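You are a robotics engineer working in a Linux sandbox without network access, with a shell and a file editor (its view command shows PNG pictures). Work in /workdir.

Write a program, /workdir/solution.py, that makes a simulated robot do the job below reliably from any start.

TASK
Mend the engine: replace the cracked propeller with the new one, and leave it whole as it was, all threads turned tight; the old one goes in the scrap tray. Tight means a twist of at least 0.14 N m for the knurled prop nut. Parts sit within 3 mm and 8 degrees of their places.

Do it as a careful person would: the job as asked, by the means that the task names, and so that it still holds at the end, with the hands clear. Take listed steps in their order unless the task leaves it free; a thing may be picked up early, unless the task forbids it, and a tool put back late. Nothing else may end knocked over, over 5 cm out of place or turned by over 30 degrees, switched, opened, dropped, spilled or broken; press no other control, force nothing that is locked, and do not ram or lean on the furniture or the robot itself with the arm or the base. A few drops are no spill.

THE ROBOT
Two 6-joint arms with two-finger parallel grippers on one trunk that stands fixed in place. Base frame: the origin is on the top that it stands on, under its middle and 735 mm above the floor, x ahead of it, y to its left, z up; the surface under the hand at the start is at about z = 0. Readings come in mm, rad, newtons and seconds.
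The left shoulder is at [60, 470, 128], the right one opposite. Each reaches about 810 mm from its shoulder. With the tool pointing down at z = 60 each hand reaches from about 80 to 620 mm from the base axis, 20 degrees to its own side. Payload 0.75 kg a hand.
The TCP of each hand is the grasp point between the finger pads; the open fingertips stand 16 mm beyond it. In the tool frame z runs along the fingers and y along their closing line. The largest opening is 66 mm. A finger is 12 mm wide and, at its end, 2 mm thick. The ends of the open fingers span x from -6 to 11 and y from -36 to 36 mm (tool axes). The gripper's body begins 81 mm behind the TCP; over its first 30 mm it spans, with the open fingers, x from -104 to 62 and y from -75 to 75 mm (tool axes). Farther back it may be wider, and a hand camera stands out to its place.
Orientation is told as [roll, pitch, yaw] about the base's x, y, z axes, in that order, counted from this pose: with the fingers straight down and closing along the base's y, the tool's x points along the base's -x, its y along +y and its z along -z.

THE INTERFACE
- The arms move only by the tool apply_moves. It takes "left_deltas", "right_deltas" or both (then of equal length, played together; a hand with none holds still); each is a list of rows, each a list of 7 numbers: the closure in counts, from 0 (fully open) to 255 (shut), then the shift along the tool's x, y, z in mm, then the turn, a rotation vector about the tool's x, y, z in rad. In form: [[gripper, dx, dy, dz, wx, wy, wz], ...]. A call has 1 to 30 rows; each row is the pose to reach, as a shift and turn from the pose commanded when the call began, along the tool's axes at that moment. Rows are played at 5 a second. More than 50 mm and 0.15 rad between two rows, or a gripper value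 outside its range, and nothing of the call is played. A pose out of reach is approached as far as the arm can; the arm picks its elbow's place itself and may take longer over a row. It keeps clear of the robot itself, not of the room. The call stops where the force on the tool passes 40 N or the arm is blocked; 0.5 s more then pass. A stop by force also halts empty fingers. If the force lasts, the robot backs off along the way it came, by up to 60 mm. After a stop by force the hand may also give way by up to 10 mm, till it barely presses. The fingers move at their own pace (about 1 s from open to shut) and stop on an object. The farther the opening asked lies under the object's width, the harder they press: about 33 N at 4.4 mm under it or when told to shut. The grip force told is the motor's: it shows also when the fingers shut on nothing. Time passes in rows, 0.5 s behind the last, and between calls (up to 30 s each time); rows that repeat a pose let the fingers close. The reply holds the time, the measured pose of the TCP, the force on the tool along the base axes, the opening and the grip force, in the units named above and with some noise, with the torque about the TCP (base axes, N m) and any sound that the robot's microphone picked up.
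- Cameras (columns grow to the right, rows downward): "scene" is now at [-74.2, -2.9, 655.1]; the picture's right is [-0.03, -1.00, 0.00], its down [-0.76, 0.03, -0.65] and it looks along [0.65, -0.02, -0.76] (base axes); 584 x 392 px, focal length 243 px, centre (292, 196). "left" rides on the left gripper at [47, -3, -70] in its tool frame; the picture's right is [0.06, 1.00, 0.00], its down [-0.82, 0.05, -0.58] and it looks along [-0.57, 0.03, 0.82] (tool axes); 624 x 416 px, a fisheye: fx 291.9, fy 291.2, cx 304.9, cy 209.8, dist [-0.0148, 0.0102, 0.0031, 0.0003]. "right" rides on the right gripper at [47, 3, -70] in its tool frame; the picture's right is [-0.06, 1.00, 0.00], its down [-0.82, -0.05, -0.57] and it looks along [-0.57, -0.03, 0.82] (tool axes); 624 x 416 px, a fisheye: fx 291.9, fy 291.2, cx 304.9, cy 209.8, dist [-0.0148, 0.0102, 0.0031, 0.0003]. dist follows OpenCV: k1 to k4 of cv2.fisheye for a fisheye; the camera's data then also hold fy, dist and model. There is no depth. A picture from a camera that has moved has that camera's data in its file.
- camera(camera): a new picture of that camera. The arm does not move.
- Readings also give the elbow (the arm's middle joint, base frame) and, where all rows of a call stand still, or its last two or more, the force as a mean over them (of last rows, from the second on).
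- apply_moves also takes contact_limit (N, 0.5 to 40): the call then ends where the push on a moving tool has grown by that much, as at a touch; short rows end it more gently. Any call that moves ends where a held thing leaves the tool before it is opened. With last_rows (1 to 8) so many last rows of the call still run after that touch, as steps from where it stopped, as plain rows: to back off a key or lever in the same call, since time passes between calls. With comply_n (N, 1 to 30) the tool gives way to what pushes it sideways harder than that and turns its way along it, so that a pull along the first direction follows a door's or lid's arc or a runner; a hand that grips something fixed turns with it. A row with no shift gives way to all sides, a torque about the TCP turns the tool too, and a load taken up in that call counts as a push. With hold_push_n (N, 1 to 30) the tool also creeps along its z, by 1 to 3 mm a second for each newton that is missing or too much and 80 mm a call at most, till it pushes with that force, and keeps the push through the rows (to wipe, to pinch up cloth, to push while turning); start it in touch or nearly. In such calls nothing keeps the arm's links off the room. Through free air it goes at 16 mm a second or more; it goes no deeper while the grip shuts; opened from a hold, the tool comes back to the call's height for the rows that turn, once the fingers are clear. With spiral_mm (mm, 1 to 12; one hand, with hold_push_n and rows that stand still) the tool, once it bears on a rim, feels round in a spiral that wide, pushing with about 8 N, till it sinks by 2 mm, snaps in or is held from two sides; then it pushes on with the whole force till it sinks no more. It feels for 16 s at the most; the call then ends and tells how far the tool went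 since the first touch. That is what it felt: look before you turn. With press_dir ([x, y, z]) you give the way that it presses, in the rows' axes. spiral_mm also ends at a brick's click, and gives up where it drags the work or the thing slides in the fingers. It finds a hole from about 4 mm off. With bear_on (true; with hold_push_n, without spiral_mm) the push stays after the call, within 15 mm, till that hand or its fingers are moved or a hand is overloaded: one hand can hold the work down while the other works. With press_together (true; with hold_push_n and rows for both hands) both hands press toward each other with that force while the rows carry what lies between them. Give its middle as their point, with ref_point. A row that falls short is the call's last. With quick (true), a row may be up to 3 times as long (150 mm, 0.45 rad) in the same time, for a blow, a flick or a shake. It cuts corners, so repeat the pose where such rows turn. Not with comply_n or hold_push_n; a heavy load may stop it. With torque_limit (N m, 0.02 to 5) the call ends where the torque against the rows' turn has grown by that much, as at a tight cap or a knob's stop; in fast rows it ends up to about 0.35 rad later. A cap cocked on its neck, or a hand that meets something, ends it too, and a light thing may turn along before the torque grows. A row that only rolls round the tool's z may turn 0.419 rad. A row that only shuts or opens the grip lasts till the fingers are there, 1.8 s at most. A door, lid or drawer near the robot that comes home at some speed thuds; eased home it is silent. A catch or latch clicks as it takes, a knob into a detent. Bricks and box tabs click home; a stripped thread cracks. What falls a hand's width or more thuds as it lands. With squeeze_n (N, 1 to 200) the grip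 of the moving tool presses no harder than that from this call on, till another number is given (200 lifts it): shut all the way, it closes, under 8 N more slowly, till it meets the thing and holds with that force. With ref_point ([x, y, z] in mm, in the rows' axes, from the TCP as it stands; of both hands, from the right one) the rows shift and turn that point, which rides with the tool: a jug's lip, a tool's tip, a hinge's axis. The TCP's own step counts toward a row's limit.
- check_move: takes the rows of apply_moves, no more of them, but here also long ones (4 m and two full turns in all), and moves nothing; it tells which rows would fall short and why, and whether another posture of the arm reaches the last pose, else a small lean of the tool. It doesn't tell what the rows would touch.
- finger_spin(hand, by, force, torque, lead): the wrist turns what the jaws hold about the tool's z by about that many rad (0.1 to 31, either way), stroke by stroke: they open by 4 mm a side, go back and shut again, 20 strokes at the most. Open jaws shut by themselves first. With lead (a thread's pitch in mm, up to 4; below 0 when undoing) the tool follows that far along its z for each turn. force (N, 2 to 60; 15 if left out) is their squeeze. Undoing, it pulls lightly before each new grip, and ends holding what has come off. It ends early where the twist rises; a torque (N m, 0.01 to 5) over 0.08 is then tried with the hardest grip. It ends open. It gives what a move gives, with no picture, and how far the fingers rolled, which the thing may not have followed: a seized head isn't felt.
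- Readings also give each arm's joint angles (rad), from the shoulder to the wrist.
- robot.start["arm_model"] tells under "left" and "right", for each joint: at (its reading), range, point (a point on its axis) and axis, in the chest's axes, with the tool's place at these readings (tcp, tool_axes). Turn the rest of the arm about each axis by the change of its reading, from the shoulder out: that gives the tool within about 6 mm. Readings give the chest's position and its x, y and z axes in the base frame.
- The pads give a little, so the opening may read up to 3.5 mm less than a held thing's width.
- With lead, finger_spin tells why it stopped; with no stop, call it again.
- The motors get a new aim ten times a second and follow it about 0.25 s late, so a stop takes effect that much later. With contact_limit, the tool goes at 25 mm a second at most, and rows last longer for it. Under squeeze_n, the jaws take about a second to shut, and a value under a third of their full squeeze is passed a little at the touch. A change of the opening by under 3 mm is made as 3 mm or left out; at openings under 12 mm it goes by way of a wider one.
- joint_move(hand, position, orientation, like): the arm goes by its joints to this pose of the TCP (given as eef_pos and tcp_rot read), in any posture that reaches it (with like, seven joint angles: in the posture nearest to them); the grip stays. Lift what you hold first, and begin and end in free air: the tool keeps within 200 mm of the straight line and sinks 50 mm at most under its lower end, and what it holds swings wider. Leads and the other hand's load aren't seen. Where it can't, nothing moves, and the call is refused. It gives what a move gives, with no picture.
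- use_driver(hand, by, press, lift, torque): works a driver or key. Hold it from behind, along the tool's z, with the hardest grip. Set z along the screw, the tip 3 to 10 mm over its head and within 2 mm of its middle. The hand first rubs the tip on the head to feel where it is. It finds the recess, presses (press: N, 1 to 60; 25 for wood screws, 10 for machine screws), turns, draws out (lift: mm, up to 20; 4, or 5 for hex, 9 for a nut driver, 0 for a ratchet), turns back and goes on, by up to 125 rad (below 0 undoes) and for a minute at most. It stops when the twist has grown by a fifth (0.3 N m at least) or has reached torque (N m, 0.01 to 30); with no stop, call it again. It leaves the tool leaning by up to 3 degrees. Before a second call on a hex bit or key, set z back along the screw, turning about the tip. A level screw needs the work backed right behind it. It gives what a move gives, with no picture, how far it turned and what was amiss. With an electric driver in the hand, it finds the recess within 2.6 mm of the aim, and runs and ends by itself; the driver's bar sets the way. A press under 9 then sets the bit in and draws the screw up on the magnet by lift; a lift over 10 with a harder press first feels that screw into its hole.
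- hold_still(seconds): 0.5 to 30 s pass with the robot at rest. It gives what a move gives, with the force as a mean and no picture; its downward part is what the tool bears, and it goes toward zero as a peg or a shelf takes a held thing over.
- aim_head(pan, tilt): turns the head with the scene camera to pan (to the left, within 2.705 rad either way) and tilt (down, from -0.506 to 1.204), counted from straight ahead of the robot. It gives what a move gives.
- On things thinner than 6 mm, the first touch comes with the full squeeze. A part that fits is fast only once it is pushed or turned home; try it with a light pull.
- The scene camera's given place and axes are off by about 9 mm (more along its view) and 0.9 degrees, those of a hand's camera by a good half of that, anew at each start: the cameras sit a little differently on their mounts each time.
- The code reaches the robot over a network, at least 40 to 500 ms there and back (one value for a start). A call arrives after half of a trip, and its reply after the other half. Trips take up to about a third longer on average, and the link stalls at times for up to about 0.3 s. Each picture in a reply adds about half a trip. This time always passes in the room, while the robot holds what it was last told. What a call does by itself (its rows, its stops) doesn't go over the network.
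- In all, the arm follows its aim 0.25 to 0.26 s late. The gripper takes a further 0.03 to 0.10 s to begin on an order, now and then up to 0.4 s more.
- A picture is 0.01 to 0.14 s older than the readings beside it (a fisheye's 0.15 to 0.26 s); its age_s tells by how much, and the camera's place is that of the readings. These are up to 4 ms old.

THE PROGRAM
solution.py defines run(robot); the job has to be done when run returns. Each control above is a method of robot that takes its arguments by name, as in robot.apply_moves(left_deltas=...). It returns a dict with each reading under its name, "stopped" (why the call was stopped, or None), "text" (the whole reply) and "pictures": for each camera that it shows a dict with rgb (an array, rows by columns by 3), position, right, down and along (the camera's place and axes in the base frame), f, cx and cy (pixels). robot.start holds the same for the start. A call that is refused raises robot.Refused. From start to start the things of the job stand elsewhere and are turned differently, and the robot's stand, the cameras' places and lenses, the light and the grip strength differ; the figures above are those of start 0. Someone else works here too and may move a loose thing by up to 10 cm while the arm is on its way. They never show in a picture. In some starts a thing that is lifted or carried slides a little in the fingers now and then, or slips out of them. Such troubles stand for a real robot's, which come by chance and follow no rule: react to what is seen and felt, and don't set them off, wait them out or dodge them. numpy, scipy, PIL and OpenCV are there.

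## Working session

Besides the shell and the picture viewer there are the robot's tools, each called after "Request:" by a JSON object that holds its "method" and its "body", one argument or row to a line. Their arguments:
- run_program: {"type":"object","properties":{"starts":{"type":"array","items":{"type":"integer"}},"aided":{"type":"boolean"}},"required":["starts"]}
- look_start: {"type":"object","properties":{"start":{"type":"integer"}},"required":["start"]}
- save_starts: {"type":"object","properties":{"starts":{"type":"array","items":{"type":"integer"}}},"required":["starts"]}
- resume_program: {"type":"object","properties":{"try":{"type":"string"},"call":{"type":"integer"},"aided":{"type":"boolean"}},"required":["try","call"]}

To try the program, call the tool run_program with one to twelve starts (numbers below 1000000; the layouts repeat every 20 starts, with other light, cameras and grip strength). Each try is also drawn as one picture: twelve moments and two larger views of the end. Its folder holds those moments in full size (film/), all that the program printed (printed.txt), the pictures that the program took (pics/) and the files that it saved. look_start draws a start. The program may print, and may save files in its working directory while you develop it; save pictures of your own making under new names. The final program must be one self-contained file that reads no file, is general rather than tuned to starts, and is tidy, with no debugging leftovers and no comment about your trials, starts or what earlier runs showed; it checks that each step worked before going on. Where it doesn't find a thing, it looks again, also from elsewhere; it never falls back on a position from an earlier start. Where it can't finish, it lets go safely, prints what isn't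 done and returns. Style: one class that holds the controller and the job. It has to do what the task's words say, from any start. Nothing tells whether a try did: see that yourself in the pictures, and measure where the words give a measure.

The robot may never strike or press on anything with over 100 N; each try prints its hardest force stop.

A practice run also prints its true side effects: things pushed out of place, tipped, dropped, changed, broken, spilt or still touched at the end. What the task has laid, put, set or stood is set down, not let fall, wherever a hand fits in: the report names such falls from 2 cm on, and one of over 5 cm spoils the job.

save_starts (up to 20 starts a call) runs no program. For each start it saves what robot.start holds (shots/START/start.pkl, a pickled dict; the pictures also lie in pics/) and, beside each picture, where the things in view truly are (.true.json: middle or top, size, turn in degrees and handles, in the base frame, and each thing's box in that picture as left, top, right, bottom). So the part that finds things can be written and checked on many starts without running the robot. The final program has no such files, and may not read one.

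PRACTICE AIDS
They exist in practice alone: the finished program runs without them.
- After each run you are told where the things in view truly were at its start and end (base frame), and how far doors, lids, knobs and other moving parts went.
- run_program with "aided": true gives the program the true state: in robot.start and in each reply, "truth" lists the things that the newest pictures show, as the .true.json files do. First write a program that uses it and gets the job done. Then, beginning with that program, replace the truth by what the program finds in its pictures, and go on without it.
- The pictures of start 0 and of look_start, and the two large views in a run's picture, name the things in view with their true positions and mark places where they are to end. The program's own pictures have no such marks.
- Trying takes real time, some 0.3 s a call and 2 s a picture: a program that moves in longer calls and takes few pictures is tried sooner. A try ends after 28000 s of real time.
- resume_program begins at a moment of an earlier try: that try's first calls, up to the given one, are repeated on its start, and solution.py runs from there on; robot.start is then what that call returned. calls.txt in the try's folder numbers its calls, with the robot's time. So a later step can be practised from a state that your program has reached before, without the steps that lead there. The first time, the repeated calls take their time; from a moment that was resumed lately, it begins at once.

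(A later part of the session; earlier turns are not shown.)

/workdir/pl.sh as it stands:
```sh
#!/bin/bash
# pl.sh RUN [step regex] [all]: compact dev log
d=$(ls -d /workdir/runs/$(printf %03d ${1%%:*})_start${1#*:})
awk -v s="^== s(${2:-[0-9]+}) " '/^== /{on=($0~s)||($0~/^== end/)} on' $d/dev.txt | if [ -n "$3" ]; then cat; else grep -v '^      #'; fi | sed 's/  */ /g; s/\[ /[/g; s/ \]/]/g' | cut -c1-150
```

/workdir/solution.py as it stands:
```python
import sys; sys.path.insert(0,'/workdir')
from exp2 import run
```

```bash
cd /workdir && sed -n 860,1200p core.py
```

```text
    def free_spot(self, hand, part):
        """The barest place on the mat where the hand can put a part down and fetch it."""
        view = hand.overview
        spots = np.array([(x, y * hand.side, MAT_Z) for x in range(-110, 111, 10)
                          for y in range(70, 231 if part.oblong else 311, 10)])
        needed = np.vstack([*part.solids, *(lathe((r, 0)) for r in range(4, int(part.width / 2) + 22, 6))]) * [1, 1, 0]
        pixels = project(view, spots[:, None] + needed)
        covered = 1 - (sample(np.float32(tints(view)["teal"]), pixels) * in_sight(view, pixels)).mean(1)
        cost = 2e4 * np.maximum(covered - 0.003, 0) + np.hypot(*(spots[:, :2] - part.spot * np.r_[1, hand.side]).T)
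        for other in self.loose_parts(part):
            gaps = np.abs(spots - other.pose[0])[:, :2] - [0, 100 * (part.oblong + other.oblong)]
            cost += 1e4 * (np.linalg.norm(np.maximum(gaps, 0), axis=1) < (part.width + other.width) / 2 + 34)
        for spot in spots[cost.argsort()]:
            tool = spot + UP * TIP, upright(np.pi / 2)
            if self.crowding(tool, part) == 0 and self.reaches(hand, tool):
                return spot
        raise Failed("there is no free place for the %s" % part.name)

    def loose_parts(self, but):
        return [part for part in self.parts if part is not but and part.pose and not part.mounted]

    def crowding(self, tool, part):
        """How deep the engine and the other parts reach into the room that the gripper needs at a part."""
        engine = np.vstack([lathe((80, 10), (80, 50), (70, 90), (30, 130), (0, 160)),
                            *(np.linspace([0, -114, z], [0, 114, z], 20) for z in (30, 70, 108))])
        things = [(engine, self.stand.pose), *((np.vstack(other.solids), other.pose) for other in self.loose_parts(part))]
        x, y, z = ((np.vstack([cloud @ pose[1].T + pose[0] for cloud, pose in things]) - tool[0]) @ tool[1]).T
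        body = np.min([x + 118, 76 - x, 88 - np.abs(y), -66 - z], 0)
        fingers = np.min([x + 20 - 0.37 * z, 22 - 0.2 * z - x, part.wide / 2 + 16 - 0.45 * z - np.abs(y), 22 - z], 0)
        return max(0, body.max(), fingers.max())

    def joints_at(self, hand, pose):
        """The joint angles for a pose as read, with the wrist's roll inside one turn."""
        q = joints_for(hand.arm, pose, self.joints(hand))
        q[5] = (q[5] + np.pi) % (2 * np.pi) - np.pi
        return q

    def reaches(self, hand, tool):
        pose = self.as_read(hand, tool)
        q = self.joints_at(hand, pose)
        within = ((q > hand.arm.range[:, 0] + 0.1) & (q < hand.arm.range[:, 1] - 0.1)).all()
        return within and np.linalg.norm(forward(hand.arm, q)[0][0] - pose[0]) < 1

    # ------------------------------------------------------------ moving

    def send(self, hand, rows, **options):
        """Play rows of shifts and turns; gives why the call was stopped, or None."""
        rows = [[hand.grip, *map(float, row)] for row in rows]
        self.now = self.robot.apply_moves(**{hand.name + "_deltas": rows}, **options)
        self.snapped |= "snap" in self.now["text"]
        stopped, last = self.now["stopped"], np.array(rows[-1][1:])
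        hand.command = self.reading(hand) if stopped else compose(hand.command, (last[:3], turn(last[3:])))
        if hand.holding and self.opening(hand) < hand.holding.width - 10:
            part, hand.holding = hand.holding, None
            part.pose, part.lost = None, True
            raise Setback("the %s slipped out of the fingers" % part.name)
        return stopped

    def play(self, hand, goal, step=30.0):
        """Move the command along a straight line to a pose as read."""
        while True:
            shift = hand.command[1].T @ (goal[0] - hand.command[0])
            spin = turn_vector(hand.command[1].T @ goal[1])
            count = int(max(1, np.ceil(np.linalg.norm(shift) / step), np.ceil(np.linalg.norm(spin) / 0.13)))
            shares = np.arange(1, min(count, 29) + 1) / count
            stopped = self.send(hand, np.r_[shares, shares[-1]][:, None] * np.r_[shift, spin])
            if stopped:
                raise Setback("the %s arm was stopped: %s" % (hand.name, stopped))
            if count <= 29:
                return

    def move(self, hand, place, axes):
        self.play(hand, self.as_read(hand, (np.array(place, float), axes)), 20.0 if hand.holding else 30.0)

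    def nudge(self, hand, shift, spin=(0, 0, 0)):
        """Shift and turn the command by a little, along the board's axes."""
        self.play(hand, nudged(hand.command, np.r_[self.board[1] @ shift, self.board[1] @ spin]), 4.0)

    def roll(self, hand, angle, pace=0.4, **options):
        """Roll the hand about its own axis, clockwise as seen from behind."""
        count = int(np.ceil(abs(angle) / pace))
        return self.send(hand, [[0, 0, 0, 0, 0, angle * min(i / count, 1)] for i in range(1, count + 2)], **options)

    def set_grip(self, hand, opening):
        hand.grip = int(round(255 * (1 - opening / WIDEST)))
        self.send(hand, np.zeros((4, 6)))
        return self.opening(hand)

    def working_axes(self, hand, yaw=0.0):
        """Tool axes that close across blades at this yaw; the left hand leans to reach the shaft."""
        return leaning(yaw, -LEAN * (hand is self.left))

    def travel(self, hand, place, axes):
        """Go to a tool pose by a way above the engine, rolling the wrist the way that it has room for."""
        here, now_axes = self.true_pose(hand)
        if np.linalg.norm(here[:2] - place[:2]) > 25 or np.linalg.norm(turn_vector(axes @ now_axes.T)) > 0.2:
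            if here[2] < TRANSIT_Z - 20:
                self.move(hand, np.r_[here[:2], TRANSIT_Z], now_axes)
            above = np.r_[place[:2], max(place[2], TRANSIT_Z)]
            q = self.joints(hand)
            roll = self.joints_at(hand, self.as_read(hand, (above, axes)))[5] - q[5]
            if abs(roll) > 2:
                self.play(hand, forward(hand.arm, q + np.eye(6)[5] * roll / 2)[0])
            self.move(hand, above, axes)
            if place[2] >= TRANSIT_Z:
                return
        self.move(hand, place, axes)

    def point_of(self, hand, point):
        place, axes = self.true_pose(hand)
        return place + axes @ point

    def steer(self, hand, point, goal, axes, rise, gain=0.5):
        """One step of the command: up or down by rise, and toward the goal's vertical and the wanted axes."""
        miss, spin = (goal - self.point_of(hand, point))[:2], turn_vector(axes @ self.true_pose(hand)[1].T)
        if np.linalg.norm(miss) > 35 or np.linalg.norm(spin) > 0.45:
            raise Setback("the %s hand is off its mark" % hand.name)
        if np.linalg.norm(hand.command[0] - self.reading(hand)[0]) > 60:
            raise Setback("the %s hand does not follow" % hand.name)
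        self.nudge(hand, np.r_[gain * miss, rise], 0.5 * spin * (np.linalg.norm(spin) > 0.012))

    def force(self, hand):
        return self.now[hand.name + "_force"][2]

    def push(self, hand):
        """The upward force on the tool beyond what the joints' friction shows on the way down."""
        return self.force(hand) - hand.drag

    def lower(self, hand, point, goal, axes, touch=None):
        """Lower a point of the tool to the goal in corrected steps; false if it came to rest on something.

        The joints' friction shows as a force too, so a light rest counts only from the height touch down.
        """
        touch = goal[2] + 4 if touch is None else touch
        free, ahead = [], 0.0
        for _ in range(100):
            place = self.point_of(hand, point)
            if place[2] < goal[2] + 1:
                return True
            room = place[2] - touch
            astray = room > 0 and np.linalg.norm((goal - place)[:2]) > min(4, 0.9 + 0.15 * room)
            stride = 0.5 if astray else np.clip(0.25 * room, 2, 7)
            self.steer(hand, point, goal, axes, -stride)
            sunk = place[2] - self.point_of(hand, point)[2]
            if sunk > max(0.6 * stride, 1) and self.push(hand) < 14:
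                free.append(abs(self.force(hand)))
                hand.drag, ahead = max(np.median(free[-5:]), 2.5) if len(free) > 2 else hand.drag, 0.0
                continue
            ahead += stride
            if self.push(hand) > (14 if room - sunk > 1.5 else 3 if ahead > 3 else 7):
                return False
        raise Setback("the %s hand does not get down" % hand.name)

    def lift(self, hand, point, z):
        """Raise a point of the tool straight up to the height z in corrected steps."""
        goal, axes = self.point_of(hand, point), self.true_pose(hand)[1]
        for _ in range(40):
            if self.point_of(hand, point)[2] > z:
                return
            self.steer(hand, point, goal, axes, 5.0)
        raise Setback("the %s hand does not get up" % hand.name)

    def ease_off(self, hand):
        """Take back the part of the command that only presses."""
        for _ in range(25):
            if self.push(hand) < 1.5:
                return
            self.nudge(hand, UP * np.clip(0.4 * self.push(hand), 2, 5))

    # ------------------------------------------------------------ taking and putting

    def grips(self, hand, part):
        """The ways to grip a part, the best first: the tool's axes, and the part's foot in the tool frame."""
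        def grip(axes):
            side, height = part.grasp
            height = height if part.mounted or part.oblong else max(height, 5.5)
            return axes, np.array([side, 0, 11.0]) - axes.T @ (UP * height)

        def cost(way):
            tool = part.pose[0] - way[0] @ way[1], way[0]
            awkward = np.linalg.norm(turn_vector(way[0] @ upright(np.pi / 2).T)) + 25 * (1 + way[0][2, 2])
            return awkward + self.crowding(tool, part) if self.reaches(hand, tool) else np.inf

        if part.mounted:
            return [grip(self.working_axes(hand, yaw_of(part.pose)))]
        turns = np.arange(0, 2 * np.pi, np.pi / 4 if part.ring else np.pi)
        ways = [grip(leaning(yaw_of(part.pose) + yaw, lean)) for yaw, lean in product(turns, (0, LEAN, -LEAN))]
        ranked = sorted((cost(way), k) for k, way in enumerate(ways))
        return [ways[k] for price, k in ranked if price < min(np.inf, ranked[0][0] + 5)]

    def hover_over(self, hand, part):
        """Bring the open hand over a part, following it if it has been moved; gives the grip."""
        for _ in range(5):
            expected, ways = part.pose, self.grips(hand, part)
            if not ways:
                raise Failed("the %s is out of reach" % part.name)
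            axes, foot = ways[part.misses % len(ways)]
            hover = expected[0] - axes @ foot + UP * (part.height + 35)
            self.travel(hand, np.r_[hover[:2], min(hover[2], TRANSIT_Z)], axes)
            self.find(hand, part)
            if not moved(expected, part.pose) and np.linalg.norm((self.point_of(hand, foot) - expected[0])[:2]) < 25:
                return turn(UP * yaw_between(expected, part.pose)) @ axes, foot
        raise Setback("cannot get over the %s" % part.name)

    def check_still_there(self, hand, part):
        """With the fingers round a loose part, see that it lies as expected."""
        expected, view = part.pose, self.look(hand)
        if self.see(part, view) and part is self.cone and not moved(expected, part.pose):
            part.pose = slots_turned(view, part.pose, 90, unseen=90)
        if moved(expected, part.pose):
            raise Setback("the %s has been moved" % part.name)

    def take(self, hand, part):
        """Find a part, grip it and lift it clear."""
        if part.mounted:
            part.pose = self.on_shaft(part.pose[0][2] if part.pose else part.seat)
        if not part.pose:
            self.set_grip(hand, WIDEST)
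            self.find(hand, part)
        self.set_grip(hand, part.wide)
        axes, foot = self.hover_over(hand, part)
        self.lower(hand, foot, part.pose[0], axes)
        if self.point_of(hand, foot)[2] > part.pose[0][2] + 4:
            part.misses += 1
            raise Setback("the fingers do not get round the %s" % part.name)
        self.ease_off(hand)
        if not part.mounted:
            self.check_still_there(hand, part)
        if not -6.5 < self.set_grip(hand, 0) - part.width < 1.5:
            raise Setback("the fingers missed the %s" % part.name)
        if part.ring:
            part.pose = part.pose[0], turn(UP * np.arctan2(axes[1, 1], axes[0, 1]))
        hand.holding, hand.hold = part, compose(inverse(self.true_pose(hand)), part.pose)
        if part.mounted:
            self.draw_off(hand, part)
        else:
            self.lift(hand, hand.hold[0], part.pose[0][2] + 14)

    def pull(self, hand):
        """Pull the gripped part upward; if it holds fast or the engine comes along, go slack and give false."""
        start, axes = self.held_pose(hand)[0], self.true_pose(hand)[1]
        for _ in range(30):
            self.steer(hand, hand.hold[0], start, axes, 5.0 if self.force(hand) > -20 else 2.5)
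            rise = self.held_pose(hand)[0][2] - start[2]
            if rise > 3 and self.force(hand) > -14:
                return True
            if rise > 4 or self.force(hand) < -35:
                break
        for _ in range(20):
            if self.force(hand) < 0:
                self.steer(hand, hand.hold[0], start, axes, -4.0)
        return False

    @contextmanager
    def engine_held_down(self):
        """Meanwhile the left hand, reaching in from the side under a blade, presses on the base plate."""
        left, tip = self.left, UP * TIP
        sideways = turn(UP * np.radians(55)) @ turn([np.radians(-47), 0, 0]) @ upright(np.pi)
        spot, axes = compose(self.on_shaft(PLATE_TOP), (np.array([-22, 38, 0]), sideways))
        way_in = [(self.true_pose(left)[0], upright(0)),
                  (spot - axes @ tip + [-20, 150, 110], axes), (spot - axes @ tip + [-10, 25, 25], axes)]
        self.set_grip(left, 0)
        try:
            for pose in way_in:
                self.move(left, *pose)
                self.look(left)
            self.lower(left, tip, spot - UP * 5, axes, spot[2] + 5)
            if self.point_of(left, tip)[2] > spot[2] + 9:
                raise Setback("the left hand does not get down to the base plate")
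            for _ in range(15):
                if self.push(left) < 22:
                    self.steer(left, tip, spot, axes, -3.0, 0.3)
            yield
        finally:
            self.ease_off(left)
            self.lift(left, tip, spot[2] + 10)
            for pose in reversed(way_in):
                self.move(left, *pose)
            self.set_grip(left, WIDEST)
            self.rest(left)

    def draw_off(self, hand, part):
        """Lift the gripped part off the shaft; the cone may hold faster than the engine weighs."""
        part.mounted = not self.pull(hand)
        if part.mounted and part is self.cone:
            with self.engine_held_down():
                part.mounted = not self.pull(hand)
        if part.mounted:
            raise Setback("the %s does not come off" % part.name)
        self.lift(hand, hand.hold[0], SHAFT_TOP + 6)

    def carry(self, hand, pose, height):
        """Bring the held part to a height over a pose."""
        place, axes = compose(pose, inverse(hand.hold))
        self.travel(hand, np.r_[place[:2], min(place[2] + height, TRANSIT_Z)], axes)

    def lower_held(self, hand, pose, **options):
        return self.lower(hand, hand.hold[0], pose[0], pose[1] @ hand.hold[1].T, **options)

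    def held_pose(self, hand):
        return compose(self.true_pose(hand), hand.hold)

    def level_at(self, hand, place, yaw):
        """The level pose of the held part at a place, with this yaw or its opposite, whichever suits the arm."""
        def ease(axes):
            tool = axes @ hand.hold[1].T
            return -tool[1, 0] - 3 * hand.side * tool[1, 2]

        return np.array(place, float), max((turn(UP * (yaw + half)) for half in (0, np.pi)), key=ease)

    def release(self, hand, gap=10.0):
        """Open the fingers round the held part and draw them up clear of it."""
        part = hand.holding
        self.ease_off(hand)
        part.pose, hand.holding = self.held_pose(hand), None
        self.set_grip(hand, min(WIDEST, part.width + gap))
        self.lift(hand, UP * TIP, part.pose[0][2] + part.height + 6)

    def set_down(self, hand, pose, doubt=0):
        """Lower the held part until it rests at a pose, or by up to doubt above it."""
        self.lower_held(hand, (pose[0] - UP * 3, pose[1]), touch=pose[0][2] + 4 + doubt)
        if self.held_pose(hand)[0][2] > pose[0][2] + 8 + doubt:
            name = hand.holding.name
            self.draw_back(hand)
            self.take_overview(hand)
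            raise Setback("something is in the way of the %s" % name)

    def park(self, hand, part):
        """Put the held part down on the mat."""
        spot = self.free_spot(hand, part)
        self.carry(hand, self.level_at(hand, spot, 0), 40)
        seen = self.see_held(hand, self.look(hand))
        self.set_down(hand, self.level_at(hand, spot, 0), 0 if seen else 25)
        self.release(hand)
        part.pose = np.r_[part.pose[0][:2], MAT_Z], turn(UP * yaw_of(part.pose))
        self.find(hand, part)

    def start_over(self, hand, trouble):
        """Park the held part, so that the next attempt grips it anew."""
        part = hand.holding
        self.draw_back(hand)
```

```bash
cd /workdir && sed -n 1200,1530p core.py
```

```text
        self.draw_back(hand)
        self.park(hand, part)
        raise Setback("the %s %s" % (part.name, trouble))

    def check_held(self, hand, view):
        if not self.see_held(hand, view):
            self.start_over(hand, "cannot be made out in the fingers")

    def scrap(self, hand, part):
        def in_tray():
            return self.level_at(hand, np.r_[self.tray.pose[0][:2], TRAY_FLOOR], yaw_of(self.tray.pose))

        for _ in range(4):
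            expected = self.tray.pose
            self.carry(hand, in_tray(), 110)
            self.check_held(hand, self.look(hand))
            self.find(hand, self.tray)
            if lies_within(self.held_pose(hand), self.tray.pose, 20, 20) and not moved(expected, self.tray.pose):
                break
        else:
            raise Setback("cannot get over the tray")
        self.set_down(hand, in_tray())
        self.release(hand, 7)
        self.lift(hand, UP * TIP, 70)
        self.find(hand, part)
        if not lies_within(part.pose, self.tray.pose, 35, 60):
            raise Setback("the %s is not in the tray" % part.name)

    def over_shaft(self, hand, z):
        return self.level_at(hand, np.r_[self.stand.pose[0][:2], z], yaw_of(self.stand.pose))

    def approach_shaft(self, hand):
        """Bring the held part high over the shaft and see that the engine is there; gives the view.

        A wide part would hide the engine, so with one the hand looks from a little beyond the shaft.
        """
        beyond = max(0, hand.holding.width - 30)
        for _ in range(3):
            expected = self.stand.pose
            place, axes = compose(self.over_shaft(hand, SHAFT_TOP), inverse(hand.hold))
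            place = np.r_[place[:2], TRANSIT_Z]
            self.travel(hand, place - beyond * axes[:, 0], axes)
            view = self.look(hand)
            if not self.see(self.stand, view):
                self.find(hand, self.stand)
            elif not moved(expected, self.stand.pose):
                if beyond:
                    self.move(hand, place, axes)
                return view
        raise Setback("cannot get over the shaft")

    def aim_at_shaft(self, hand):
        """Look how the held part sits and, if it does not hide it, where the shaft is."""
        view, expected = self.look(hand), self.stand.pose
        self.check_held(hand, view)
        if self.see(self.stand, view) and moved(expected, self.stand.pose):
            raise Setback("the engine has moved")

    def feel_for_shaft(self, hand):
        """Slide the held part, lightly pressed on the shaft's end, round and round until it sinks over it."""
        for radius, count in ((0, 4), (0.9, 6), (1.7, 10)):
            for angle in np.arange(count) * 2 * np.pi / count:
                place, axes = self.over_shaft(hand, SHAFT_TOP)
                self.steer(hand, hand.hold[0], place + turn(UP * angle) @ [radius, 0, 0], axes @ hand.hold[1].T,
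                           np.clip(0.3 * (self.push(hand) - 3), -1, 1.5), 0.7)
                if self.held_pose(hand)[0][2] < SHAFT_TOP - 2:
                    return
            self.aim_at_shaft(hand)

    def slip_on(self, hand, part):
        """Put the held part over the shaft and down on its seat."""
        self.check_held(hand, self.approach_shaft(hand))
        self.lower_held(hand, self.over_shaft(hand, SHAFT_TOP + 9))
        self.aim_at_shaft(hand)
        for _ in range(5):
            self.lower_held(hand, self.over_shaft(hand, part.seat - 3), touch=SHAFT_TOP + 1)
            self.aim_at_shaft(hand)
            x, y, z = self.held_pose(hand)[0] - self.on_shaft(0)[0]
            if np.hypot(x, y) > 5:
                raise Setback("the %s is beside the shaft" % part.name)
            if z < part.seat + 2.5:
                break
            if z > SHAFT_TOP - 2:
                self.feel_for_shaft(hand)
        else:
            self.start_over(hand, "does not go over the shaft")
        self.leave_on_shaft(hand, part)

    def leave_on_shaft(self, hand, part):
        self.release(hand, 11)
        part.mounted, part.pose = True, self.on_shaft(part.seat)
        self.lift(hand, UP * TIP, SHAFT_TOP + 5)
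        self.check_seat(hand, part, part.seat)

    def check_seat(self, hand, part, seat):
        self.find(hand, part)
        if part.pose[0][2] > seat + 2.5 or abs(yaw_between(self.stand.pose, part.pose)) > 0.09:
            raise Setback("the %s does not sit right" % part.name)

    def snap_on(self, hand, part):
        """Put the held cone over the propeller and press it until it snaps onto the backplate."""
        self.approach_shaft(hand)
        self.snapped = False
        self.lower_held(hand, self.over_shaft(hand, SHAFT_TOP))
        for z in (SHAFT_TOP - 14, part.seat - 3):
            self.check_held(hand, self.look(hand))
            self.lower_held(hand, self.over_shaft(hand, z), touch=part.seat + 18)
        self.check_held(hand, self.look(hand))
        if self.held_pose(hand)[0][2] > part.seat + 6:
            self.start_over(hand, "does not go down over the blades")
        for _ in range(20):
            if self.snapped:
                return self.leave_on_shaft(hand, part)
            place, axes = self.over_shaft(hand, part.seat)
            self.steer(hand, hand.hold[0], place, axes @ hand.hold[1].T, -3.0 if self.push(hand) < 28 else -1.5, 0.3)
        raise Setback("the cone does not snap on")

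    def bring(self, hand, part, put):
        """Take a part, unless it is in the hand already, and put it somewhere."""
        if hand.holding is not part:
            self.take(hand, part)
        put(hand, part)

    def draw_back(self, hand):
        """Let go of what is not carried, and go straight up."""
        self.ease_off(hand)
        if hand.holding and hand.holding.mounted:
            hand.holding = None
        if hand.grip == 255 and not hand.holding:
            self.set_grip(hand, min(WIDEST, self.opening(hand) + 12))
        if self.true_pose(hand)[0][2] < TRANSIT_Z - 20:
            self.lift(hand, np.zeros(3), min(self.true_pose(hand)[0][2] + 40, TRANSIT_Z - 20))
            here, axes = self.true_pose(hand)
            self.move(hand, np.r_[here[:2], TRANSIT_Z], axes)

    # ------------------------------------------------------------ the nut

    def twist(self, hand):
        return self.now[hand.name + "_ft_torque"][2]

    def grip_nut(self, hand, yaw):
        """Roll the open hand to this yaw, centre it on the nut and shut it."""
        for _ in range(4):
            axes = self.true_pose(hand)[1]
            now = (np.arctan2(-axes[1, 0], -axes[0, 0]) + np.pi * 0.65) % (2 * np.pi) - np.pi * 0.65
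            if abs(now - yaw) > 0.1:
                self.roll(hand, now - yaw)
            if not self.see(self.nut, self.look(hand)):
                self.look_at_nut(hand)
                continue
            if np.linalg.norm((self.true_pose(hand)[0] - self.stand.pose[0])[:2]) > 5:
                self.look_at_nut(hand)
                continue
            goal = self.on_shaft(self.nut.pose[0][2] + 20.5)[0]
            for _ in range(20):
                miss = goal - self.true_pose(hand)[0]
                if np.hypot(*miss[:2]) < 0.7 and abs(miss[2]) < 2.6:
                    break
                self.steer(hand, np.zeros(3), goal, upright(yaw), np.clip(0.4 * miss[2], -4, 4) * (abs(miss[2]) > 1.5))
            if -3.5 < self.set_grip(hand, 0) - self.nut.width < 1.5:
                return
            self.set_grip(hand, self.nut.wide)
            self.lift(hand, UP * TIP, self.nut.pose[0][2] + 8)
        raise Setback("cannot grip the nut")

    def look_at_nut(self, hand):
        """Bring the open hand over the nut and measure it from there."""
        self.set_grip(hand, self.nut.wide)
        for _ in range(4):
            self.travel(hand, self.on_shaft(TRANSIT_Z - 10)[0], self.working_axes(hand))
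            self.find(hand, self.nut)
            if np.linalg.norm((self.true_pose(hand)[0] - self.stand.pose[0])[:2]) < 15:
                self.lower(hand, np.zeros(3), self.on_shaft(self.nut.pose[0][2] + 24)[0], self.working_axes(hand))
                return
        raise Setback("cannot get over the nut")

    def loosen(self, hand):
        """Ease the nut out of its tight seat; if the engine turns along, turn it back and hold it down."""
        self.grip_nut(hand, np.pi / 2)
        before = self.stand.pose
        self.roll(hand, -0.25, 0.03)
        if self.see(self.stand, self.look(hand)) and abs(yaw_between(before, self.stand.pose)) < 0.12:
            self.roll(hand, -0.5, 0.03)
        else:
            self.roll(hand, 0.25, 0.03)
            self.stand.pose = before
            with self.engine_held_down():
                self.roll(hand, -1.0, 0.04)
        self.set_grip(hand, self.nut.wide)

    def take_nut_off(self):
        """Unscrew the nut until it has stayed at the thread's end for some strokes, and put it aside."""
        hand, nut = self.right, self.nut
        if nut.mounted:
            nut.pose = nut.pose or self.on_shaft(NUT_HOME)
            self.look_at_nut(hand)
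            self.loosen(hand)
            strokes = at_end = 0
            while at_end < 3 and strokes < 16:
                self.grip_nut(hand, np.pi / 2 - STROKE / 2)
                self.roll(hand, -STROKE)
                self.set_grip(hand, nut.wide)
                strokes, at_end = strokes + 1, at_end + (nut.pose[0][2] > nut.seat - 1)
            self.roll(hand, STROKE / 2)
        self.bring(hand, nut, self.park)

    def tighten(self):
        hand, running = self.right, []
        self.set_grip(hand, self.nut.wide)
        for _ in range(20):
            self.grip_nut(hand, np.pi / 2 + STROKE / 2)
            nearly = self.nut.pose[0][2] < NUT_HOME + 2
            stopped = self.roll(hand, STROKE, 0.15 if nearly else 0.3, torque_limit=0.1)
            if not stopped:
                running.append(self.twist(hand))
            friction = np.median(running) if running else 0.05
            tight = (stopped or nearly) and self.draw_up(hand, friction)
            if not tight and self.twist(hand) > friction + TIGHT / 2:
                with self.engine_held_down():
                    tight = self.draw_up(hand, friction)
            self.set_grip(hand, self.nut.wide)
            if tight:
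                self.lift(hand, UP * TIP, SHAFT_TOP + 5)
                self.travel(hand, self.on_shaft(TRANSIT_Z - 10)[0], self.working_axes(hand))
                self.check_seat(hand, self.nut, NUT_HOME)
                return
        raise Failed("the nut does not get tight")

    def draw_up(self, hand, friction):
        """Turn the gripped nut on in small steps while its twist grows; true once it is tight."""
        twists = []
        while len(twists) < 16 and sum(twist > TIGHT / 2 for twist in twists) < 9:
            self.roll(hand, 0.05)
            twists.append(self.twist(hand) - friction)
            if len(twists) > 1 and np.mean(twists[-2:]) > TIGHT:
                return True
            if len(twists) > 2 and np.mean(twists[-3:]) < 0.04:
                break
        return False

    # ------------------------------------------------------------ the job

    def rest(self, hand):
        """Take a hand to its own end of the board, clear of the other."""
        self.travel(hand, np.array([-50, 280 * hand.side, TRANSIT_Z + 40]), upright(np.pi / 2))

    def survey(self):
        """Find the board, calibrate both hands on it and find the things of the job."""
        found = self.find_board(self.first_picture("scene"))
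        for pan, tilt in ((0, 0.85), (0, 1.1), (0.4, 0.9), (-0.4, 0.9), (0, 0.6)):
            if not found:
                self.now = self.robot.aim_head(pan=pan, tilt=tilt)
                found = self.find_board(self.picture("scene"))
        if not found:
            raise Failed("the board is not to be seen")
        for hand in (self.left, self.right):
            view = self.first_picture(hand.name)
            for place, axes in self.lookouts(hand, self.tray):
                if self.calibrate_mount(hand, view) and self.locate(hand, view).sure:
                    break
                self.travel(hand, place, axes)
                view = self.picture(hand.name)
            else:
                raise Failed("the %s camera cannot be calibrated" % hand.name)
        self.rest(self.left)
        self.take_overview(self.right)
        for thing in (self.stand, self.new):
            self.find(self.right, thing)

    def replace_propeller(self):
        self.rest(self.right)
        if not self.left.holding:
            self.take_overview(self.left)
            self.find(self.left, self.tray)
        self.bring(self.left, self.old, self.scrap)
        self.rest(self.left)

    def steps(self):
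        right = self.right
        return [("find the things", self.survey),
                ("take the spinner cone off", lambda: self.bring(right, self.cone, self.park)),
                ("take the nut off", self.take_nut_off),
                ("take the washer off", lambda: self.bring(right, self.washer, self.park)),
                ("put the cracked propeller in the scrap tray", self.replace_propeller),
                ("put the new propeller on", lambda: self.bring(right, self.new, self.slip_on)),
                ("put the washer on", lambda: self.bring(right, self.washer, self.slip_on)),
                ("put the nut on", lambda: self.bring(right, self.nut, self.slip_on)),
                ("tighten the nut", self.tighten),
                ("put the spinner cone on", lambda: self.bring(right, self.cone, self.snap_on)),
                ("take the hands away", lambda: self.rest(right))]

    def attempt(self, step):
        """Do a step, and again after each setback."""
        for count in range(8):
            try:
                if count:
                    for hand in self.hands.values():
                        self.draw_back(hand)
                return step()
            except Setback as trouble:
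                print("Trying again:", trouble)
        raise Failed("too many setbacks")

    def let_go(self):
        """Set down what is still held, and take the hands up."""
        for hand in self.hands.values():
            try:
                self.draw_back(hand)
                if hand.holding:
                    self.park(hand, hand.holding)
                    self.draw_back(hand)
            except (Failed, Setback, self.robot.Refused) as trouble:
                print("The %s hand is not clear: %s." % (hand.name, trouble))

    def run(self):
        steps = self.steps()
        try:
            while steps:
                self.attempt(steps[0][1])
                steps.pop(0)
            print("The engine is mended.")
        except (Failed, self.robot.Refused) as trouble:
            print("Stopped: %s. Not done: %s." % (trouble, "; ".join(title for title, _ in steps)))
            self.let_go()


def run(robot):
    EngineJob(robot).run()
```

```bash
cd /workdir && ./pl.sh 36:105 '2|3' all | tail -n 150 | cut -c1-130
```

```text
== end #414 t605 real 1278
```

```bash
cd /workdir && cat dev.py; cat drv.sh
```

```text
import re,sys,pickle,os,time,traceback
sys.path.insert(0,'/workdir')
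from core import *
import core
np.set_printoptions(suppress=True,precision=1,linewidth=200)
OUT=[]
def say(*a): OUT.append(' '.join(str(x) for x in a))
def ps(p): return 'None' if p is None else '%s y%.1f'%(p[0],np.degrees(yaw_of(p)))
class Spy:
    def __init__(s,robot,n=0): s._r=robot; s.n=n; s.start=robot.start; s.Refused=robot.Refused; s.log=[]; s.B=None; s.last={}
    def __getattr__(s,k):
        f=getattr(s._r,k)
        def g(**a):
            o=f(**a); s.n+=1
            s.log.append((s.n,k,a,{x:y for x,y in o.items() if x not in('pictures','truth')}))
            extra=[l for l in o['text'].split('\n') if not l.startswith(('left','right','chest','head','clock'))]
            try:
                if o.get('truth'): s.truth(o['truth'])
            except Exception as e: say('truth?',repr(e),str(o['truth'])[:200])
            if k!='camera' and (extra or o['stopped']): say('  !! #%d'%s.n,o['stopped'],extra)
            return o
        return g
    def truth(s,T):
        T=T['things'] if isinstance(T,dict) else T
        for t in T:
            if t['name']=='teal project board': s.B=np.array(t['centre'][:2]+[0])
        for t in T:
            if 'centre' in t and s.B is not None and not re.search('board|leaflet',t['name']):
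                v=np.r_[t['centre'][:2]-s.B[:2],t['foot_top_z'][0],t['yaw']+90,t['tilt']]
                if t['name'] not in s.last or np.abs(v-s.last[t['name']]).max()>1.5:
                    s.last[t['name']]=v; say('  TRUE #%d'%s.n,t['name'],v)
class Dev(EngineJob):
    def __init__(s,robot,resume=None):
        s.first=0
        if resume:
            s.__dict__.update(pickle.load(open('/workdir/runs/'+resume+'.pkl','rb'))); s.robot=Spy(robot,s.ncall)
        else: super().__init__(Spy(robot))
        s.views=[]
    def mark(s,name):
        s.ncall=s.robot.n
        pickle.dump({k:v for k,v in s.__dict__.items() if k not in('robot','views')},open(name+'.pkl','wb'))
    def steps(s):
        begun=set()
        def wrap(i,t,f):
            def g():
                if i not in begun:
                    begun.add(i); s.first=i; s.now={k:v for k,v in s.now.items() if k not in('pictures','truth')}; s.mark('s%d'%i); say('== s%d #%d t%.0f'%(i,s.robot.n,s.now['clock']),t)
                f()
            return g
        return [(t,wrap(i,t,f)) for i,(t,f) in enumerate(super().steps())][s.first:]
    def locate(s,hand,view):
        v=super().locate(hand,view)
        s.views.append(Record(**{k:x for k,x in vars(v).items() if k not in('masks','mat_layers')},hand=hand.name,n=s.robot.n,now={k:x for k,x in s.now.items() if k!='pictures'},
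            holding=hand.holding and hand.holding.name,hold=hand.hold,stand=s.stand.pose))
        say(f'  view{len(s.views)-1} #{s.robot.n} {hand.name[0]} sup{v.support} sur',v.surprise[:3],'tool',v.tool[0])
        return v
    def see(s,part,view):
        r=super().see(part,view); say('   see',part.name,r,ps(part.pose),'| stand '+ps(s.stand.pose) if part.mounted else ''); return r
    def see_held(s,hand,view):
        r=super().see_held(hand,view); p=s.held_pose(hand)
        say('   held',hand.hold[0],'world',ps(p),'tilt',np.degrees(p[1][:2,2]),'' if r else 'UNSEEN'); return r
    def send(s,hand,rows,**o):
        try: return super().send(hand,rows,**o)
        finally:
            p=s.true_pose(hand); h=p[0]+p[1]@hand.hold[0] if hand.holding else p[0]
            say('      #%d'%s.robot.n,hand.name[0],h,'cz%.0f'%(hand.command[0][2]-s.reading(hand)[0][2]),'Fz',s.now[hand.name+'_force'][2],'Tz',s.twist(hand),'op',s.opening(hand),o or '')
    def lower(s,*a,**k):
        r=super().lower(*a,**k); say('   lower',r,s.point_of(a[0],a[1]),'goal',a[2],'drag %.1f'%a[0].drag); return r
    def attempt(s,step):
        def g():
            try: step()
            except Setback as e: say('  SETBACK',e); raise
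        super().attempt(g)
    def feel_for_shaft(s,hand):
        say('  FEEL'); super().feel_for_shaft(hand)
    def draw_up(s,hand,f):
        r=super().draw_up(hand,f); say('   draw_up',r,'friction',f); return r
    def go(s):
        t=time.time()
        try: s.run()
        except Exception: say(traceback.format_exc()); print(traceback.format_exc()[-600:])
        finally:
            say('== end #%d t%.0f real %.0f'%(s.robot.n,s.now['clock'],time.time()-t))
            open('dev.txt','w').write('\n'.join(OUT)+'\n'); OUT.clear()
            pickle.dump(s.views,open('views.pkl','wb')); pickle.dump(s.robot.log,open('log.pkl','wb'))
#!/bin/bash
# drv.sh [resume mark] : make solution.py a dev driver
if [ -n "$1" ]; then R=",'$1'"; fi
cat > /workdir/solution.py <<X
import sys; sys.path.insert(0,'/workdir')
from dev import *
def run(robot):
    Dev(robot$R).go()
X
```

```bash
cd /workdir && d=runs/036_start105; ls runs/036* | head -40; grep -n '==\|SETBACK\|!!\|TRUE\|draw_up' $d/dev.txt | cut -c1-170 | tail -n 80
```

```text
runs/036_start102:
calls.txt
dev.txt
film
film.png
log.pkl
pics
printed.txt
s0.pkl
s1.pkl
solution.py
views.pkl

runs/036_start105:
calls.txt
dev.txt
film
film.png
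log.pkl
pics
printed.txt
s0.pkl
s1.pkl
solution.py
views.pkl

runs/036_start112:
calls.txt
dev.txt
film
film.png
log.pkl
pics
printed.txt
s0.pkl
s1.pkl
s2.pkl
solution.py
views.pkl
230:  TRUE #156 cracked propeller [-43.  -1. 109.  -3.   0.]
235:   draw_up False friction 0.05
247:  !! #168 stopped in row 2 (right hand): the torque grew by the amount asked; the commanded pose is now the measured one ['stopped in row 2 (right hand): the torque g
256:  TRUE #172 engine stand [-46.  -2.  12.  -6.   0.]
257:  TRUE #172 prop washer [-44.  -2. 121.  -6.   0.]
258:  TRUE #172 knurled prop nut [-44.  -2. 126.  -6.   0.]
259:  TRUE #172 cracked propeller [-44.  -2. 109.  -6.   0.]
280:   draw_up False friction 0.05
294:  TRUE #194 engine stand [-46.  -2.  12. -11.   0.]
295:  TRUE #194 prop washer [-44.  -2. 121. -11.   0.]
296:  TRUE #194 cracked propeller [-44.  -2. 109. -11.   0.]
297:  !! #194 stopped in row 3 (right hand): the torque grew by the amount asked; the commanded pose is now the measured one ['stopped in row 3 (right hand): the torque g
302:  TRUE #196 knurled prop nut [-44.  -2. 126.  -8.   0.]
305:  TRUE #197 knurled prop nut [-44.  -2. 126. -11.   0.]
310:  TRUE #199 engine stand [-47.  -2.  12. -13.   0.]
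311:  TRUE #199 prop washer [-45.  -2. 121. -13.   0.]
312:  TRUE #199 knurled prop nut [-45.  -3. 126. -13.   0.]
313:  TRUE #199 cracked propeller [-45.  -2. 109. -13.   0.]
322:  TRUE #203 engine stand [-49.  -3.  12. -16.   0.]
323:  TRUE #203 prop washer [-47.  -3. 121. -15.   0.]
324:  TRUE #203 knurled prop nut [-47.  -3. 126. -16.   0.]
325:  TRUE #203 cracked propeller [-47.  -3. 109. -15.   0.]
342:   draw_up False friction 0.05
354:  TRUE #221 knurled prop nut [-47.  -3. 126.  -8.   0.]
355:  !! #221 stopped in row 2 (right hand): the torque grew by the amount asked; the commanded pose is now the measured one ['stopped in row 2 (right hand): the torque g
364:  TRUE #225 knurled prop nut [-47.  -3. 126. -12.   0.]
367:  TRUE #226 knurled prop nut [-47.  -3. 126. -14.   0.]
370:  TRUE #227 knurled prop nut [-47.  -3. 126. -16.   0.]
383:  TRUE #233 prop washer [-48.  -4. 121. -17.   0.]
384:  TRUE #233 cracked propeller [-48.  -4. 109. -17.   0.]
395:   draw_up False friction 0.05
404:  TRUE #245 knurled prop nut [-48.  -4. 126. -11.   0.]
405:  !! #245 stopped in row 2 (right hand): the torque grew by the amount asked; the commanded pose is now the measured one ['stopped in row 2 (right hand): the torque g
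414:   draw_up False friction 0.05
425:  !! #258 stopped in row 3 (right hand): the torque grew by the amount asked; the commanded pose is now the measured one ['stopped in row 3 (right hand): the torque g
430:  TRUE #260 knurled prop nut [-48.  -4. 126. -13.   0.]
433:  TRUE #261 knurled prop nut [-48.  -4. 126. -16.   0.]
442:  TRUE #265 knurled prop nut [-48.  -5. 126. -18.   0.]
445:  TRUE #266 engine stand [-50.  -4.  12. -18.   0.]
464:   draw_up False friction 0.05
474:  TRUE #283 knurled prop nut [-49.  -5. 126. -13.   0.]
475:  !! #283 stopped in row 2 (right hand): the torque grew by the amount asked; the commanded pose is now the measured one ['stopped in row 2 (right hand): the torque g
484:   draw_up False friction 0.05
496:  !! #297 stopped in row 3 (right hand): the torque grew by the amount asked; the commanded pose is now the measured one ['stopped in row 3 (right hand): the torque g
501:  TRUE #299 knurled prop nut [-49.  -5. 126. -15.   0.]
504:  TRUE #300 knurled prop nut [-49.  -5. 126. -18.   0.]
525:   draw_up False friction 0.05
535:  TRUE #318 knurled prop nut [-49.  -5. 126. -11.   0.]
536:  !! #318 stopped in row 2 (right hand): the torque grew by the amount asked; the commanded pose is now the measured one ['stopped in row 2 (right hand): the torque g
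545:   draw_up False friction 0.05
555:  !! #330 stopped in row 3 (right hand): the torque grew by the amount asked; the commanded pose is now the measured one ['stopped in row 3 (right hand): the torque g
560:  TRUE #332 knurled prop nut [-49.  -5. 126. -14.   0.]
563:  TRUE #333 knurled prop nut [-49.  -5. 126. -17.   0.]
566:  TRUE #334 knurled prop nut [-49.  -5. 126. -19.   0.]
573:  TRUE #337 engine stand [-52.  -5.  12. -22.   0.]
574:  TRUE #337 prop washer [-50.  -6. 121. -22.   0.]
575:  TRUE #337 knurled prop nut [-50.  -6. 126. -22.   0.]
576:  TRUE #337 cracked propeller [-50.  -6. 109. -22.   0.]
597:   draw_up False friction 0.05
607:  TRUE #355 knurled prop nut [-50.  -6. 126. -19.   0.]
608:  !! #355 stopped in row 2 (right hand): the torque grew by the amount asked; the commanded pose is now the measured one ['stopped in row 2 (right hand): the torque g
617:   draw_up False friction 0.05
626:  TRUE #366 knurled prop nut [-50.  -6. 126. -12.   0.]
627:  !! #366 stopped in row 2 (right hand): the torque grew by the amount asked; the commanded pose is now the measured one ['stopped in row 2 (right hand): the torque g
636:   draw_up False friction 0.05
647:  !! #379 stopped in row 3 (right hand): the torque grew by the amount asked; the commanded pose is now the measured one ['stopped in row 3 (right hand): the torque g
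652:  TRUE #381 knurled prop nut [-50.  -6. 126. -14.   0.]
655:  TRUE #382 knurled prop nut [-50.  -6. 126. -17.   0.]
658:  TRUE #383 knurled prop nut [-50.  -6. 126. -19.   0.]
661:  TRUE #384 knurled prop nut [-50.  -6. 126. -22.   0.]
670:  TRUE #388 engine stand [-54.  -6.  12. -24.   0.]
671:  TRUE #388 prop washer [-52.  -6. 121. -24.   0.]
672:  TRUE #388 knurled prop nut [-52.  -6. 126. -24.   0.]
673:  TRUE #388 cracked propeller [-52.  -6. 109. -24.   0.]
690:   draw_up False friction 0.05
693:  TRUE #398 engine stand [-55.  -4.  12. -24.   0.]
694:  TRUE #398 knurled prop nut [-54.  -5. 126. -23.   0.]
696:  !! #399 stopped in row 1 (right hand): the held thing left the tool; the commanded pose is now the measured one ['stopped in row 1 (right hand): the held thing left
704:  SETBACK the left arm was stopped: stopped in row 1 (right hand): the held thing left the tool; the commanded pose is now the measured one
714:== end #414 t605 real 1278
```

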